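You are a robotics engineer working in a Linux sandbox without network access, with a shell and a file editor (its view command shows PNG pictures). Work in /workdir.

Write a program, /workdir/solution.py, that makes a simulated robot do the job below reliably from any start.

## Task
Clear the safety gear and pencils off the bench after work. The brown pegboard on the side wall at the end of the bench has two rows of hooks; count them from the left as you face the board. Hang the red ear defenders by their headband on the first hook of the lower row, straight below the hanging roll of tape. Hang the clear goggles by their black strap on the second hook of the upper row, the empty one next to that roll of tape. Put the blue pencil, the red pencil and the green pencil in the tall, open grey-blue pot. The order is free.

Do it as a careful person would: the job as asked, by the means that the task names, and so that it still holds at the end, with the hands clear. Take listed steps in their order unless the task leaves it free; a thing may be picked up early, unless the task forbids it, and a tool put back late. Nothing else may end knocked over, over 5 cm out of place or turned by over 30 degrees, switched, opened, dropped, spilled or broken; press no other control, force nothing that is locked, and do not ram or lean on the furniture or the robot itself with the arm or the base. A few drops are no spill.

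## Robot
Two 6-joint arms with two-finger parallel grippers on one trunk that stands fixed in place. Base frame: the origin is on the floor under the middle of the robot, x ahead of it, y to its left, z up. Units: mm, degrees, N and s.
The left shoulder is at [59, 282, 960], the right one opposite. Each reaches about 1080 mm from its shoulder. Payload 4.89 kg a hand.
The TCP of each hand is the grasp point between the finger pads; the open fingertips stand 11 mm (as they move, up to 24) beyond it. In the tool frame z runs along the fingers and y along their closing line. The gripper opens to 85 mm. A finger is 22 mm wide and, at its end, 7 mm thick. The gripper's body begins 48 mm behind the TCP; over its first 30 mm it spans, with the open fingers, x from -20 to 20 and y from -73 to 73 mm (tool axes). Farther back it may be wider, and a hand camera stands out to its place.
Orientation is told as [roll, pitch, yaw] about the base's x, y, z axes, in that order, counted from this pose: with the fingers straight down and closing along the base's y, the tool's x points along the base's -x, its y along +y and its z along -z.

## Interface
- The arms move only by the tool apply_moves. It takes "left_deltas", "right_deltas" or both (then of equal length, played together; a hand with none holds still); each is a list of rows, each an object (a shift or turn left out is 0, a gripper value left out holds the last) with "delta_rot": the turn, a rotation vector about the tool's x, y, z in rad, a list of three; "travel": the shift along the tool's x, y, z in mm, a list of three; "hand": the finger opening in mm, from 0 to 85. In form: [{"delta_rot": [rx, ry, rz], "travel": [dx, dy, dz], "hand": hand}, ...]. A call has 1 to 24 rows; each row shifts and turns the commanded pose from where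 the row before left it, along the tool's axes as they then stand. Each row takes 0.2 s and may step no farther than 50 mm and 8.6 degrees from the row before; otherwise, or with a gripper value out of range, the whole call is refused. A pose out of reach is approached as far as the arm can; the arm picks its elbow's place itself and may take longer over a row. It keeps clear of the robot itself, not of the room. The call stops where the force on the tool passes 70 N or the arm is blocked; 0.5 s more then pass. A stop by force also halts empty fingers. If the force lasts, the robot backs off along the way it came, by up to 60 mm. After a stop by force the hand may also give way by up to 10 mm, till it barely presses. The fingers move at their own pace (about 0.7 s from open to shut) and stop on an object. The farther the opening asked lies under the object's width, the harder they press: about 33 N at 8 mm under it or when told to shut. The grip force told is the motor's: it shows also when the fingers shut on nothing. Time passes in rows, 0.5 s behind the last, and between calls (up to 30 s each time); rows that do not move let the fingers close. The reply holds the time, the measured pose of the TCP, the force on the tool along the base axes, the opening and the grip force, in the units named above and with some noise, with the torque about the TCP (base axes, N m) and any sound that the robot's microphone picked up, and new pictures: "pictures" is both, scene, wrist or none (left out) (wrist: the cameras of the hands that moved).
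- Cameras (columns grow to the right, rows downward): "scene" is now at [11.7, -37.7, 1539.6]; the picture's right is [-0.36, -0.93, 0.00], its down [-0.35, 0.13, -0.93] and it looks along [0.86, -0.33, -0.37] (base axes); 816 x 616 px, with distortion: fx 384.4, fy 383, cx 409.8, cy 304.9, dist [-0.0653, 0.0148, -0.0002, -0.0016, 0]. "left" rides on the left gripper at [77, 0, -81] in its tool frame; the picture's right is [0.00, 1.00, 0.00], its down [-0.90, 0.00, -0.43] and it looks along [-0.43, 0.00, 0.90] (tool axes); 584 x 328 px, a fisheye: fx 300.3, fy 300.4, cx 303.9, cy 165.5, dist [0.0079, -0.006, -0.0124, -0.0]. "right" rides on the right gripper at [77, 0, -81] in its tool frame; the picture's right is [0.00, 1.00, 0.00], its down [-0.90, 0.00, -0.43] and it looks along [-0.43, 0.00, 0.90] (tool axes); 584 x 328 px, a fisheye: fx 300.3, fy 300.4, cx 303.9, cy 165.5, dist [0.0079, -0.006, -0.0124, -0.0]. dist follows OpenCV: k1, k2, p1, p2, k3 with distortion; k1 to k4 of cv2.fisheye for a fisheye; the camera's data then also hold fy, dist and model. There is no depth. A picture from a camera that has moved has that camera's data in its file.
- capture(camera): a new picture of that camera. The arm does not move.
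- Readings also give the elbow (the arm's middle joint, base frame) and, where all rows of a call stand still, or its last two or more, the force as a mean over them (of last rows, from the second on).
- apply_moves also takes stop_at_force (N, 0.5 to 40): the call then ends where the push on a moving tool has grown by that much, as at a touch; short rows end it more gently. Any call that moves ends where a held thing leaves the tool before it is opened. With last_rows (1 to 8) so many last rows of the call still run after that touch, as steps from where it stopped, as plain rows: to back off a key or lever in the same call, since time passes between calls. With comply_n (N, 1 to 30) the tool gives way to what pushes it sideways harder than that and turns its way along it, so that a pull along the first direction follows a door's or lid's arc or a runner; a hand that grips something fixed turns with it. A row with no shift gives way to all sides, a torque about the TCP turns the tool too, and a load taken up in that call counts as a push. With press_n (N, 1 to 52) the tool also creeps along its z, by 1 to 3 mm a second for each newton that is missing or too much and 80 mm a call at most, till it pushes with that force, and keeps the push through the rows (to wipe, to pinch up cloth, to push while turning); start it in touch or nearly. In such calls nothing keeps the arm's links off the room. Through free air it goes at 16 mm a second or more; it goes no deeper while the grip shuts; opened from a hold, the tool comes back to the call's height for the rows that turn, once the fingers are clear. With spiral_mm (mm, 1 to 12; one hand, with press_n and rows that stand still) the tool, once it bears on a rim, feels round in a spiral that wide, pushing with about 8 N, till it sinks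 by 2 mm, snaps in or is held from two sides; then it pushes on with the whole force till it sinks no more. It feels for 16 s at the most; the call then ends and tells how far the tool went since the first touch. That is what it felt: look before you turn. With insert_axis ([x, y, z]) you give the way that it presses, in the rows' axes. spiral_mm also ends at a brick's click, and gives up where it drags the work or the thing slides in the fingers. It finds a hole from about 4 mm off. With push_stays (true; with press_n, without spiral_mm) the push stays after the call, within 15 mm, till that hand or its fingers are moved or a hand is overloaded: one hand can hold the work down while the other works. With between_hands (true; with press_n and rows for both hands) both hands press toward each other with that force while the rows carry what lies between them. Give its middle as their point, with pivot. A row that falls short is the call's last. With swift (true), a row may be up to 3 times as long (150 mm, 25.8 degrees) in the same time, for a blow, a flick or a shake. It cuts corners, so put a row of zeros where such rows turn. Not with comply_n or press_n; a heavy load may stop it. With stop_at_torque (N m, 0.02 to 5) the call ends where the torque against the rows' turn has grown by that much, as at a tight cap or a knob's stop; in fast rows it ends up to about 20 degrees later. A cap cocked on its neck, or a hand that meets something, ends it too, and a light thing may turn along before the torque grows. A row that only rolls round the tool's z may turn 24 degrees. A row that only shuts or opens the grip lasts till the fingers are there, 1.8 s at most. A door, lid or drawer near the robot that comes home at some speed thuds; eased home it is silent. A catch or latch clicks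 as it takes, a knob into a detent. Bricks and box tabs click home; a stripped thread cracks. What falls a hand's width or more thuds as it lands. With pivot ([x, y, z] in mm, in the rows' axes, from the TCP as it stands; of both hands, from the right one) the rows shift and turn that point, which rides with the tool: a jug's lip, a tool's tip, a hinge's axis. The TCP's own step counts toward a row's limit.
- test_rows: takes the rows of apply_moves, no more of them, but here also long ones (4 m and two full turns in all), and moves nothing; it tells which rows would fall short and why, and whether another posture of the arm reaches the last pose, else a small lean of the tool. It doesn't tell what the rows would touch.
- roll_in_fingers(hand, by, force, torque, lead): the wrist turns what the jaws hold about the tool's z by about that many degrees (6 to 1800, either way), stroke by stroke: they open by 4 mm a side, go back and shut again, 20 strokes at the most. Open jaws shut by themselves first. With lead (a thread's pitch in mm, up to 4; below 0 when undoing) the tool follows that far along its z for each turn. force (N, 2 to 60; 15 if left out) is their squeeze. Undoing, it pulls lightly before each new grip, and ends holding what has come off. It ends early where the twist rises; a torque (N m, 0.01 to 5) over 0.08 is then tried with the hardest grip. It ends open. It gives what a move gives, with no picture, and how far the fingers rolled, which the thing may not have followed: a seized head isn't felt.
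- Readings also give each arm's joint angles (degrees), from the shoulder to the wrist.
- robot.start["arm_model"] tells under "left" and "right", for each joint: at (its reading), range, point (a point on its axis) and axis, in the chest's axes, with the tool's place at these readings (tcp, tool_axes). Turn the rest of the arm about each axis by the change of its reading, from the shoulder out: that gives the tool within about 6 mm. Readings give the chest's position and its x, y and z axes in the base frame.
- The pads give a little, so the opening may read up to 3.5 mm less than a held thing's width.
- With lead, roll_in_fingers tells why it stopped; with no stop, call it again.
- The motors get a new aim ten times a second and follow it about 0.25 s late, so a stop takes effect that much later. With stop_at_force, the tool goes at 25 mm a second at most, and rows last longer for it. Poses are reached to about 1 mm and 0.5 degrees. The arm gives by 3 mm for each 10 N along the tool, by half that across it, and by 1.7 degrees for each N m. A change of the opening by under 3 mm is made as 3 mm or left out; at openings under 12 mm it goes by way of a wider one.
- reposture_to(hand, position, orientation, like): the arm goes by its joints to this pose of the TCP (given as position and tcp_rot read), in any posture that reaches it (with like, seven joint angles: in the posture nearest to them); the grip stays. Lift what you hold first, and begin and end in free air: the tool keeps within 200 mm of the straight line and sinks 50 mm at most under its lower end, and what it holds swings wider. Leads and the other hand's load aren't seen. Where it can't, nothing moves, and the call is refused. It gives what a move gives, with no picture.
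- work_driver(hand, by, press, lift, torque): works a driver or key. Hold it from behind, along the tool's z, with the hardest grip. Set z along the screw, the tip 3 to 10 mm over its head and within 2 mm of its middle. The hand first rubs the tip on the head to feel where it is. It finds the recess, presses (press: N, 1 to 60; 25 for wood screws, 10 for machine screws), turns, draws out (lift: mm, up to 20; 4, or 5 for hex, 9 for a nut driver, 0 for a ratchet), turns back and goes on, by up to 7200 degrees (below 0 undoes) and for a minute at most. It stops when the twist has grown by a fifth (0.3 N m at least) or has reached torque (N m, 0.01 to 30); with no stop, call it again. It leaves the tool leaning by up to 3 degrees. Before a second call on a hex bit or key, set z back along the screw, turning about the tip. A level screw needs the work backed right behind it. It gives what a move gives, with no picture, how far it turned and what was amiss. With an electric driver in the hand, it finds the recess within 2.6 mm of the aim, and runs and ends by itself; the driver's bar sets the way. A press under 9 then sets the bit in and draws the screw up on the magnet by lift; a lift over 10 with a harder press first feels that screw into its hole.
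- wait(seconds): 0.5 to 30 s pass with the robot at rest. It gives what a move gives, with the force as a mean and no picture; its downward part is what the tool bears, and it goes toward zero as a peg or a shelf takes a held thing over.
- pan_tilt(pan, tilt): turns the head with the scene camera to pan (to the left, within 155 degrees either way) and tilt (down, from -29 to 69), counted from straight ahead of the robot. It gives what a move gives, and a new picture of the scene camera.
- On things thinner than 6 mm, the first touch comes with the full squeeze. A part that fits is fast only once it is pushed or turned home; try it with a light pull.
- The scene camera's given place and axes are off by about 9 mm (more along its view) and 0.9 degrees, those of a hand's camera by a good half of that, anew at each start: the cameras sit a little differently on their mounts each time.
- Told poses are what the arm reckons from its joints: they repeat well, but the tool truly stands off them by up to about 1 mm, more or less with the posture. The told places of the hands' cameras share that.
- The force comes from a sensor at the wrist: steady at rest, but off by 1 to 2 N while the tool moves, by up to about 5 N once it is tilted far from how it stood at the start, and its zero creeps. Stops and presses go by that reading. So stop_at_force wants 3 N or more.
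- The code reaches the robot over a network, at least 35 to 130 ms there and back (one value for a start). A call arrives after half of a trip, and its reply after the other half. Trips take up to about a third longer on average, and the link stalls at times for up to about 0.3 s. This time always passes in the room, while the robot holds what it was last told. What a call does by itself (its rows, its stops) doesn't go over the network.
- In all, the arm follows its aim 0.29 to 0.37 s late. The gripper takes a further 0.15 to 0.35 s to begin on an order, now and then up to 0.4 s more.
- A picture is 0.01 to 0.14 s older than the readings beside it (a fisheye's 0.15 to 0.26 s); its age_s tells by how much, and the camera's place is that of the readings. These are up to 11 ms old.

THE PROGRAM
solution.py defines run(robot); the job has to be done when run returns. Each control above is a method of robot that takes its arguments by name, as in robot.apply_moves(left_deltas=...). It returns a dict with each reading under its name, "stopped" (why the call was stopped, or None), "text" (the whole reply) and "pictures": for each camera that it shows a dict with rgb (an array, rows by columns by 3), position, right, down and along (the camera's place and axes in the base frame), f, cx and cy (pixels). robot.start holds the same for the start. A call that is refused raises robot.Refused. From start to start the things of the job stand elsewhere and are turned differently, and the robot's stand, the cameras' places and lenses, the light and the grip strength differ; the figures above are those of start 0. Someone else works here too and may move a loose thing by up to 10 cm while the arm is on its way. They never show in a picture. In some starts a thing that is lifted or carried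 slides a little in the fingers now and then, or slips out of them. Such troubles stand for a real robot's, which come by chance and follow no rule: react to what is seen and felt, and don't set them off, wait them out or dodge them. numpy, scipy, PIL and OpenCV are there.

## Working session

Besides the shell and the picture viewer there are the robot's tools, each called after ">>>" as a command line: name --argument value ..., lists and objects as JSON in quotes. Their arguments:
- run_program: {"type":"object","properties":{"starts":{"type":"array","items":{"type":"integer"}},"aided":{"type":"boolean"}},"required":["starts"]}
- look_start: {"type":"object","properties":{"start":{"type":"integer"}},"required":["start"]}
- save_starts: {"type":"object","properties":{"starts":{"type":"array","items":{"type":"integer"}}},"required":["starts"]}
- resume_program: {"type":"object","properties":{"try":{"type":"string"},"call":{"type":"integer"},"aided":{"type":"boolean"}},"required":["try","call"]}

Start 0 reads:
clock: 0.0
left_position: [512.9, 282.0, 1229.7]
left_tcp_rot: [0.0, 0.0, 0.0]
left_wrist_force: [0.0, 0.0, 0.0]
left_moment: [0.0, 0.0, 0.0]
left_grip_width: 85.2
left_finger_force: 0.1
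left_joint angles: [0.5, -3.8, 0.0, 80.9, 77.1, 90.0, 0.5]
left_elbow: [32.0, 413.2, 1383.9]
right_position: [513.1, -282.8, 1229.4]
right_tcp_rot: [-0.1, 0.0, -0.1]
right_wrist_force: [0.0, 0.0, 0.0]
right_moment: [0.0, 0.0, 0.0]
right_grip_width: 85.2
right_finger_force: 0.1
right_joint angles: [0.5, -3.8, 0.0, 80.9, 77.1, 90.1, 0.6]
right_elbow: [32.0, -413.0, 1383.9]
chest position: [0.0, -0.1, 959.9]
chest axes: [[1.0, 0.0, 0.0], [0.0, 1.0, 0.0], [0.0, 0.0, 1.0]]
head pan, tilt: [-21.1, 22.0]
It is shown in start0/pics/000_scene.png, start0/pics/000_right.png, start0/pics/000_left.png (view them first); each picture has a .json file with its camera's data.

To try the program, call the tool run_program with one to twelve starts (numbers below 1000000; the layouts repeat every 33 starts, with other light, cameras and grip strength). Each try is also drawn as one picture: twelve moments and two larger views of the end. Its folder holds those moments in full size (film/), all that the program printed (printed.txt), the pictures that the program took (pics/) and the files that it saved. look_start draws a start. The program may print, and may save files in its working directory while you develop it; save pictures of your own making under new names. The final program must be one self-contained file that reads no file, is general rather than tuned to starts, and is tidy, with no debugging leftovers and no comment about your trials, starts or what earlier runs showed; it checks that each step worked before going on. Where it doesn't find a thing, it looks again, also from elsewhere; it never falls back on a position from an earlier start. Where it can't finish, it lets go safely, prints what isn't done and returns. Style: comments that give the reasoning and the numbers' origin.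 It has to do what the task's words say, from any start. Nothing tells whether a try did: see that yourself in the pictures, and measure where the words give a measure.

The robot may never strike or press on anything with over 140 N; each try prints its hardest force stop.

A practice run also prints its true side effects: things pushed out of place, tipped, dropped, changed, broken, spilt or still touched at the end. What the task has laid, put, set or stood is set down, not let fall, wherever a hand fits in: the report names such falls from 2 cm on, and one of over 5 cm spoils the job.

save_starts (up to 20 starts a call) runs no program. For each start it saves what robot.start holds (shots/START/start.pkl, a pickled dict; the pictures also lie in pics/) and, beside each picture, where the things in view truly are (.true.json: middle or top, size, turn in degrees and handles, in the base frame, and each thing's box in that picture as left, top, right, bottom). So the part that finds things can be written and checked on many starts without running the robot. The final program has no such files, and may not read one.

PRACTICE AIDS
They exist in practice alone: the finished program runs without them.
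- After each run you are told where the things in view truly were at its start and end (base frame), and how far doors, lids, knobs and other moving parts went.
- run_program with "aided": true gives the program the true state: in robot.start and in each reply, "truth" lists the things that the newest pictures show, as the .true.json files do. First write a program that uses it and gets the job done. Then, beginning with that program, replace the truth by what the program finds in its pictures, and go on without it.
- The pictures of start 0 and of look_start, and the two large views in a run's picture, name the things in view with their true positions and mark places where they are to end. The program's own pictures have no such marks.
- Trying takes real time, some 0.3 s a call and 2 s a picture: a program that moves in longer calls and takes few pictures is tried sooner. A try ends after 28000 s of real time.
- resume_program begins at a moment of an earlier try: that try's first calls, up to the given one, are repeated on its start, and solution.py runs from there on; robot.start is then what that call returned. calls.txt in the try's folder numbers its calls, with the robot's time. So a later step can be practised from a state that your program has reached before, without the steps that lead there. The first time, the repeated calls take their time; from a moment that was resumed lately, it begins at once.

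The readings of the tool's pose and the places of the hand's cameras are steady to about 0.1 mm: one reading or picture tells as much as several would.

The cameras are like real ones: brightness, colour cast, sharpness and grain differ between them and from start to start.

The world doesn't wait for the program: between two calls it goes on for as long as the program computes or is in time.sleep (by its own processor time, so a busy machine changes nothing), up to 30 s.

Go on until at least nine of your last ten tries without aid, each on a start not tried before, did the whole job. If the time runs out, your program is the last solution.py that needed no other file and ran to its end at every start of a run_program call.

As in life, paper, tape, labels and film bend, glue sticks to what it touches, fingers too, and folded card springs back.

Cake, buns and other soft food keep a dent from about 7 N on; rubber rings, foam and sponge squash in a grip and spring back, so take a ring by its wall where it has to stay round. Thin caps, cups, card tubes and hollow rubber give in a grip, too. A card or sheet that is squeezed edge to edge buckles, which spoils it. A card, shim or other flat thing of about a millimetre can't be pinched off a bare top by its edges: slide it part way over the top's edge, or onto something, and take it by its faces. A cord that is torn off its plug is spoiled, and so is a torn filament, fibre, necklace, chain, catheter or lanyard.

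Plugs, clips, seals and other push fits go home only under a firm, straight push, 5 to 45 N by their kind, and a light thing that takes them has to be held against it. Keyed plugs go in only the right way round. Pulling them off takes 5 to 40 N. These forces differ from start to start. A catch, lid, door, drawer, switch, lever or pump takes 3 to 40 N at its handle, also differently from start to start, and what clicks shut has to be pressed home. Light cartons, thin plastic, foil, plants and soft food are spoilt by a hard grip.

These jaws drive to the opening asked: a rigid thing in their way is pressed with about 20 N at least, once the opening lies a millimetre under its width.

```bash
cd /workdir; ls -laR . | head -60; cat start0/pics/*.json | head -150; nproc; python3 -V; python3 -c "import cv2, scipy, numpy; print(cv2.__version__, scipy.__version__, numpy.__version__)"
```

```text
.:
total 16
drwxr-xr-x  4 agent agent 4096 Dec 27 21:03 .
drwxr-xr-x 22 root  root  4096 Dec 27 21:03 ..
drwxr-xr-x  2 agent agent 4096 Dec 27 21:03 pics
drwxr-xr-x  3 agent agent 4096 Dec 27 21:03 start0

./pics:
total 8
drwxr-xr-x 2 agent agent 4096 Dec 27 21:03 .
drwxr-xr-x 4 agent agent 4096 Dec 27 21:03 ..

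./start0:
total 12
drwxr-xr-x 3 agent agent 4096 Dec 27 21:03 .
drwxr-xr-x 4 agent agent 4096 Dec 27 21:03 ..
drwxr-xr-x 2 agent agent 4096 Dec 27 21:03 pics

./start0/pics:
total 1200
drwxr-xr-x 2 agent agent   4096 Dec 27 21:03 .
drwxr-xr-x 3 agent agent   4096 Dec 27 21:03 ..
-rw-r--r-- 1 agent agent    269 Jan  1  1970 000_left.json
-rw-r--r-- 1 agent agent 237127 Jan  1  1970 000_left.png
-rw-r--r-- 1 agent agent    270 Jan  1  1970 000_right.json
-rw-r--r-- 1 agent agent 282627 Jan  1  1970 000_right.png
-rw-r--r-- 1 agent agent    274 Jan  1  1970 000_scene.json
-rw-r--r-- 1 agent agent 680200 Jan  1  1970 000_scene.png
{"position": [435.6, 281.1, 1311.5], "right": [0.0005, 1.0, -0.0007], "down": [0.9025, -0.0001, 0.4305], "along": [0.4305, -0.0009, -0.9025], "f": 300.3, "cx": 303.9, "cy": 165.5, "fy": 300.4, "dist": [0.0079, -0.006, -0.0124, -0.0], "model": "fisheye", "age_s": 0.208}{"position": [436.5, -282.9, 1309.7], "right": [0.0018, 1.0, -0.0032], "down": [0.9026, -0.0002, 0.4306], "along": [0.4306, -0.0037, -0.9026], "f": 300.3, "cx": 303.9, "cy": 165.5, "fy": 300.4, "dist": [0.0079, -0.006, -0.0124, -0.0], "model": "fisheye", "age_s": 0.202}{"position": [11.7, -37.7, 1539.6], "right": [-0.3598, -0.933, 0.0], "down": [-0.3498, 0.1349, -0.9271], "along": [0.865, -0.3336, -0.3749], "f": 384.4, "cx": 409.8, "cy": 304.9, "fy": 383.0, "dist": [-0.0653, 0.0148, -0.0002, -0.0016, 0], "model": "radial", "age_s": 0.099}2
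Python 3.13.15
4.12.0 1.16.1 2.3.5
```

View /workdir/start0/pics/000_scene.png

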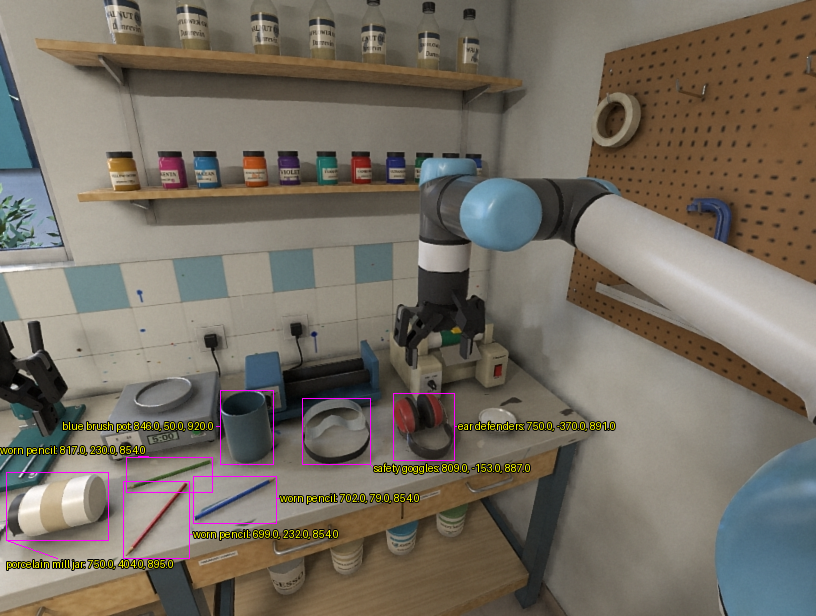

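View /workdir/start0/pics/000_right.png

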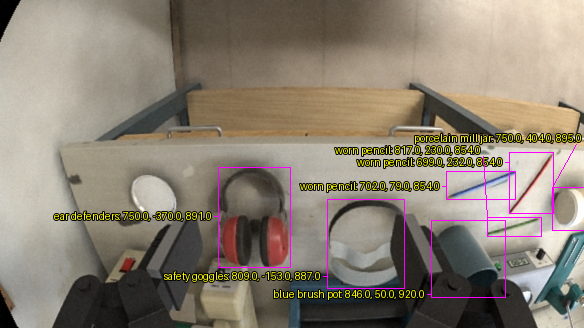

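View /workdir/start0/pics/000_left.png

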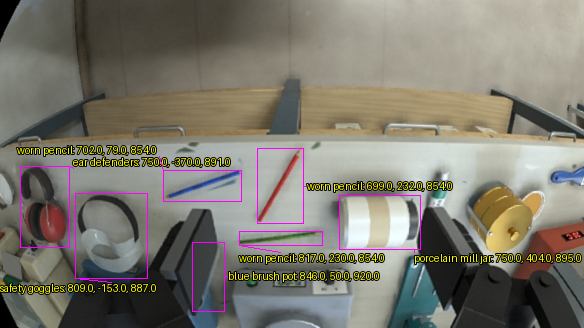

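>>> save_starts --starts '[0,1,2,3,4,5,6,7,8,9,10,11,12,13,14,15,16,17,18,19]'

```text
shots/0: start.pkl, pics/000_scene.true.json, pics/000_right.true.json, pics/000_left.true.json
shots/1: start.pkl, pics/000_scene.true.json, pics/000_right.true.json, pics/000_left.true.json
shots/2: start.pkl, pics/000_scene.true.json, pics/000_right.true.json, pics/000_left.true.json
shots/3: start.pkl, pics/000_scene.true.json, pics/000_right.true.json, pics/000_left.true.json
shots/4: start.pkl, pics/000_scene.true.json, pics/000_right.true.json, pics/000_left.true.json
shots/5: start.pkl, pics/000_scene.true.json, pics/000_right.true.json, pics/000_left.true.json
shots/6: start.pkl, pics/000_scene.true.json, pics/000_right.true.json, pics/000_left.true.json
shots/7: start.pkl, pics/000_scene.true.json, pics/000_right.true.json, pics/000_left.true.json
shots/8: start.pkl, pics/000_scene.true.json, pics/000_right.true.json, pics/000_left.true.json
shots/9: start.pkl, pics/000_scene.true.json, pics/000_right.true.json, pics/000_left.true.json
shots/10: start.pkl, pics/000_scene.true.json, pics/000_right.true.json, pics/000_left.true.json
shots/11: start.pkl, pics/000_scene.true.json, pics/000_right.true.json, pics/000_left.true.json
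shots/12: start.pkl, pics/000_scene.true.json, pics/000_right.true.json, pics/000_left.true.json
shots/13: start.pkl, pics/000_scene.true.json, pics/000_right.true.json, pics/000_left.true.json
shots/14: start.pkl, pics/000_scene.true.json, pics/000_right.true.json, pics/000_left.true.json
shots/15: start.pkl, pics/000_scene.true.json, pics/000_right.true.json, pics/000_left.true.json
shots/16: start.pkl, pics/000_scene.true.json, pics/000_right.true.json, pics/000_left.true.json
shots/17: start.pkl, pics/000_scene.true.json, pics/000_right.true.json, pics/000_left.true.json
shots/18: start.pkl, pics/000_scene.true.json, pics/000_right.true.json, pics/000_left.true.json
shots/19: start.pkl, pics/000_scene.true.json, pics/000_right.true.json, pics/000_left.true.json
```

>>> look_start --start 1

```text
clock: 0.0
left_position: [512.5, 281.8, 1230.0]
left_tcp_rot: [0.0, 0.0, 0.0]
left_wrist_force: [0.0, 0.0, 0.0]
left_moment: [0.0, 0.0, 0.0]
left_grip_width: 85.3
left_finger_force: 0.2
left_joint angles: [0.5, -3.8, 0.0, 80.9, 77.1, 90.0, 0.5]
left_elbow: [31.0, 413.1, 1384.0]
right_position: [512.6, -282.7, 1230.0]
right_tcp_rot: [0.0, -0.1, -0.1]
right_wrist_force: [0.0, 0.0, 0.0]
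right_moment: [0.0, 0.0, 0.0]
right_grip_width: 85.3
right_finger_force: 0.0
right_joint angles: [0.4, -3.9, 0.0, 80.9, 77.1, 90.0, 0.5]
right_elbow: [31.1, -413.0, 1384.2]
chest position: [0.1, -0.0, 960.0]
chest axes: [[1.0, 0.0, 0.0], [0.0, 1.0, 0.0], [0.0, 0.0, 1.0]]
head pan, tilt: [-22.6, 26.3]
pictures: runs/002_start1/pics/000_scene.png, runs/002_start1/pics/000_right.png, runs/002_start1/pics/000_left.png
```

>>> save_starts --starts '[20,21,22,23,24,25,26,27,28,29,30,31,32]'

```text
shots/20: start.pkl, pics/000_scene.true.json, pics/000_right.true.json, pics/000_left.true.json
shots/21: start.pkl, pics/000_scene.true.json, pics/000_right.true.json, pics/000_left.true.json
shots/22: start.pkl, pics/000_scene.true.json, pics/000_right.true.json, pics/000_left.true.json
shots/23: start.pkl, pics/000_scene.true.json, pics/000_right.true.json, pics/000_left.true.json
shots/24: start.pkl, pics/000_scene.true.json, pics/000_right.true.json, pics/000_left.true.json
shots/25: start.pkl, pics/000_scene.true.json, pics/000_right.true.json, pics/000_left.true.json
shots/26: start.pkl, pics/000_scene.true.json, pics/000_right.true.json, pics/000_left.true.json
shots/27: start.pkl, pics/000_scene.true.json, pics/000_right.true.json, pics/000_left.true.json
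shots/28: start.pkl, pics/000_scene.true.json, pics/000_right.true.json, pics/000_left.true.json
shots/29: start.pkl, pics/000_scene.true.json, pics/000_right.true.json, pics/000_left.true.json
shots/30: start.pkl, pics/000_scene.true.json, pics/000_right.true.json, pics/000_left.true.json
shots/31: start.pkl, pics/000_scene.true.json, pics/000_right.true.json, pics/000_left.true.json
shots/32: start.pkl, pics/000_scene.true.json, pics/000_right.true.json, pics/000_left.true.json
```

```bash
cd /workdir; ls -R shots/0 runs; cat shots/0/pics/000_scene.true.json; echo; python3 -c "
import pickle
s=pickle.load(open('shots/0/start.pkl','rb'))
for k,v in s.items():
    if k=='pictures':
        for c,p in v.items(): print(c,{a:(b if a!='rgb' else b.shape) for a,b in p.items()})
    else: print(k,repr(v))
"
```

```text
runs:
002_start1

runs/002_start1:
pics

runs/002_start1/pics:
000_left.json
000_left.png
000_right.json
000_right.png
000_scene.json
000_scene.png

shots/0:
pics
start.pkl

shots/0/pics:
000_left.json
000_left.png
000_left.true.json
000_right.json
000_right.png
000_right.true.json
000_scene.json
000_scene.png
000_scene.true.json
{"time_s": 0.0, "things": [{"name": "ear defenders", "centre": [750.0, -370.0, 891.0], "size": [126.0, 191.0, 82.0], "yaw": 90.0, "tilt": 0, "foot_top_z": [850.0, 932.0], "handles": [[660.0, -370.0, 867.0]], "box": [393, 393, 454, 460]}, {"name": "safety goggles", "centre": [809.0, -153.0, 887.0], "size": [164.0, 159.0, 76.0], "yaw": 88.0, "tilt": 1, "foot_top_z": [849.0, 926.0], "box": [302, 398, 370, 464]}, {"name": "top second tool board hook", "top": [551.0, -778.0, 1656.0], "size": [6.0, 38.0], "yaw": -180.0}, {"name": "worn pencil", "centre": [702.0, 79.0, 854.0], "size": [175.0, 8.0, 7.0], "yaw": -70.0, "tilt": 0, "foot_top_z":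 [850.0, 857.0], "box": [193, 476, 276, 523]}, {"name": "blue brush pot", "centre": [846.0, 50.0, 920.0], "size": [100.0, 100.0, 140.0], "yaw": 164.0, "tilt": 0, "foot_top_z": [850.0, 990.0], "box": [220, 390, 273, 464]}, {"name": "worn pencil", "centre": [699.0, 232.0, 854.0], "size": [175.0, 8.0, 7.0], "yaw": 151.0, "tilt": 0, "foot_top_z": [850.0, 857.0], "box": [123, 481, 189, 558]}, {"name": "worn pencil", "centre": [817.0, 230.0, 854.0], "size": [175.0, 8.0, 7.0], "yaw": 100.0, "tilt": 0, "foot_top_z": [850.0, 857.0], "box": [126, 457, 212, 492]}, {"name": "porcelain mill jar", "centre": [750.0, 404.0, 895.0], "size": [128.0, 90.0, 90.0], "yaw": 90.0, "tilt": 0, "foot_top_z": [850.0, 940.0], "box": [6, 472, 108, 540]}]}
stopped None
text 'clock: 0.0\nleft_position: [512.9, 282.0, 1229.7]\nleft_tcp_rot: [0.0, 0.0, 0.0]\nleft_wrist_force: [0.0, 0.0, 0.0]\nleft_moment: [0.0, 0.0, 0.0]\nleft_grip_width: 85.2\nleft_finger_force: 0.1\nleft_joint angles: [0.5, -3.8, 0.0, 80.9, 77.1, 90.0, 0.5]\nleft_elbow: [32.0, 413.2, 1383.9]\nright_position: [513.1, -282.8, 1229.4]\nright_tcp_rot: [-0.1, 0.0, -0.1]\nright_wrist_force: [0.0, 0.0, 0.0]\nright_moment: [0.0, 0.0, 0.0]\nright_grip_width: 85.2\nright_finger_force: 0.1\nright_joint angles: [0.5, -3.8, 0.0, 80.9, 77.1, 90.1, 0.6]\nright_elbow: [32.0, -413.0, 1383.9]\nchest position: [0.0, -0.1, 959.9]\nchest axes: [[1.0, 0.0, 0.0], [0.0, 1.0, 0.0], [0.0, 0.0, 1.0]]\nhead pan, tilt: [-21.1, 22.0]'
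clock 0.0
left_position [512.9, 282.0, 1229.7]
left_tcp_rot [0.0, 0.0, 0.0]
left_wrist_force [0.0, 0.0, 0.0]
left_moment [0.0, 0.0, 0.0]
left_grip_width 85.2
left_finger_force 0.1
left_joint angles [0.5, -3.8, 0.0, 80.9, 77.1, 90.0, 0.5]
left_elbow [32.0, 413.2, 1383.9]
right_position [513.1, -282.8, 1229.4]
right_tcp_rot [-0.1, 0.0, -0.1]
right_wrist_force [0.0, 0.0, 0.0]
right_moment [0.0, 0.0, 0.0]
right_grip_width 85.2
right_finger_force 0.1
right_joint angles [0.5, -3.8, 0.0, 80.9, 77.1, 90.1, 0.6]
right_elbow [32.0, -413.0, 1383.9]
chest position [0.0, -0.1, 959.9]
chest axes [[1.0, 0.0, 0.0], [0.0, 1.0, 0.0], [0.0, 0.0, 1.0]]
head pan, tilt [-21.1, 22.0]
scene {'position': array([  11.7,  -37.7, 1539.6]), 'right': array([-0.3598, -0.933 ,  0.    ]), 'down': array([-0.3498,  0.1349, -0.9271]), 'along': array([ 0.865 , -0.3336, -0.3749]), 'f': 384.4, 'cx': 409.8, 'cy': 304.9, 'fy': 383.0, 'dist': array([-0.0653,  0.0148, -0.0002, -0.0016,  0.    ]), 'model': 'radial', 'age_s': 0.099, 'rgb': (616, 816, 3)}
right {'position': array([ 436.5, -282.9, 1309.7]), 'right': array([ 0.0018,  1.    , -0.0032]), 'down': array([ 9.026e-01, -2.000e-04,  4.306e-01]), 'along': array([ 0.4306, -0.0037, -0.9026]), 'f': 300.3, 'cx': 303.9, 'cy': 165.5, 'fy': 300.4, 'dist': array([ 0.0079, -0.006 , -0.0124, -0.    ]), 'model': 'fisheye', 'age_s': 0.202, 'rgb': (328, 584, 3)}
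left {'position': array([ 435.6,  281.1, 1311.5]), 'right': array([ 5.e-04,  1.e+00, -7.e-04]), 'down': array([ 9.025e-01, -1.000e-04,  4.305e-01]), 'along': array([ 4.305e-01, -9.000e-04, -9.025e-01]), 'f': 300.3, 'cx': 303.9, 'cy': 165.5, 'fy': 300.4, 'dist': array([ 0.0079, -0.006 , -0.0124, -0.    ]), 'model': 'fisheye', 'age_s': 0.208, 'rgb': (328, 584, 3)}
arm_model {'left': {'at': [0.52, -3.79, 0.0, 80.9, 77.11, 90.0, 0.5], 'range': [[-170.0, 170.0], [-95.0, 112.0], [0.0, 0.0], [2.0, 164.0], [-66.0, 273.0], [-170.0, 170.0], [-175.0, 175.0]], 'point': [[60.0, 420.0, 0.0], [58.8, 282.0, 0.0], [58.8, 282.0, 0.0], [31.8, 413.3, 424.1], [413.9, 409.8, 511.5], [412.8, 282.8, 511.5], [512.8, 281.9, 411.5]], 'axis': [[0.0, 0.0, -1.0], [0.0091, 1.0, 0.0], [0.0, 0.0, 0.0], [0.0091, 1.0, 0.0], [-0.0091, -1.0, 0.0], [1.0, -0.0091, -0.0001], [0.0001, -0.0001, 1.0]], 'slides': [False, False, False, False, False, False, False], 'tcp': [512.8, 281.9, 269.5], 'tool_axes': [[-1.0, 0.0003, 0.0001], [0.0003, 1.0, 0.0001], [-0.0001, 0.0001, -1.0]]}, 'right': {'at': [0.47, -3.77, 0.0, 80.9, 77.13, 90.14, 0.6], 'range': [[-170.0, 170.0], [-95.0, 112.0], [0.0, 0.0], [2.0, 164.0], [-66.0, 273.0], [-170.0, 170.0], [-175.0, 175.0]], 'point': [[60.0, -420.0, 0.0], [58.9, -282.0, 0.0], [58.9, -282.0, 0.0], [32.0, -413.2, 424.1], [414.2, -410.1, 511.4], [413.1, -283.1, 511.4], [513.1, -282.5, 411.4]], 'axis': [[0.0, 0.0, 1.0], [-0.0083, 1.0, 0.0], [0.0, 0.0, 0.0], [-0.0083, 1.0, 0.0], [0.0083, -1.0, 0.0], [-1.0, -0.0083, 0.0], [0.0, -0.0025, -1.0]], 'slides': [False, False, False, False, False, False, False], 'tcp': [513.1, -282.9, 269.3], 'tool_axes': [[-1.0, 0.0021, 0.0], [0.0021, 1.0, -0.0025], [0.0, -0.0025, -1.0]]}}
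```

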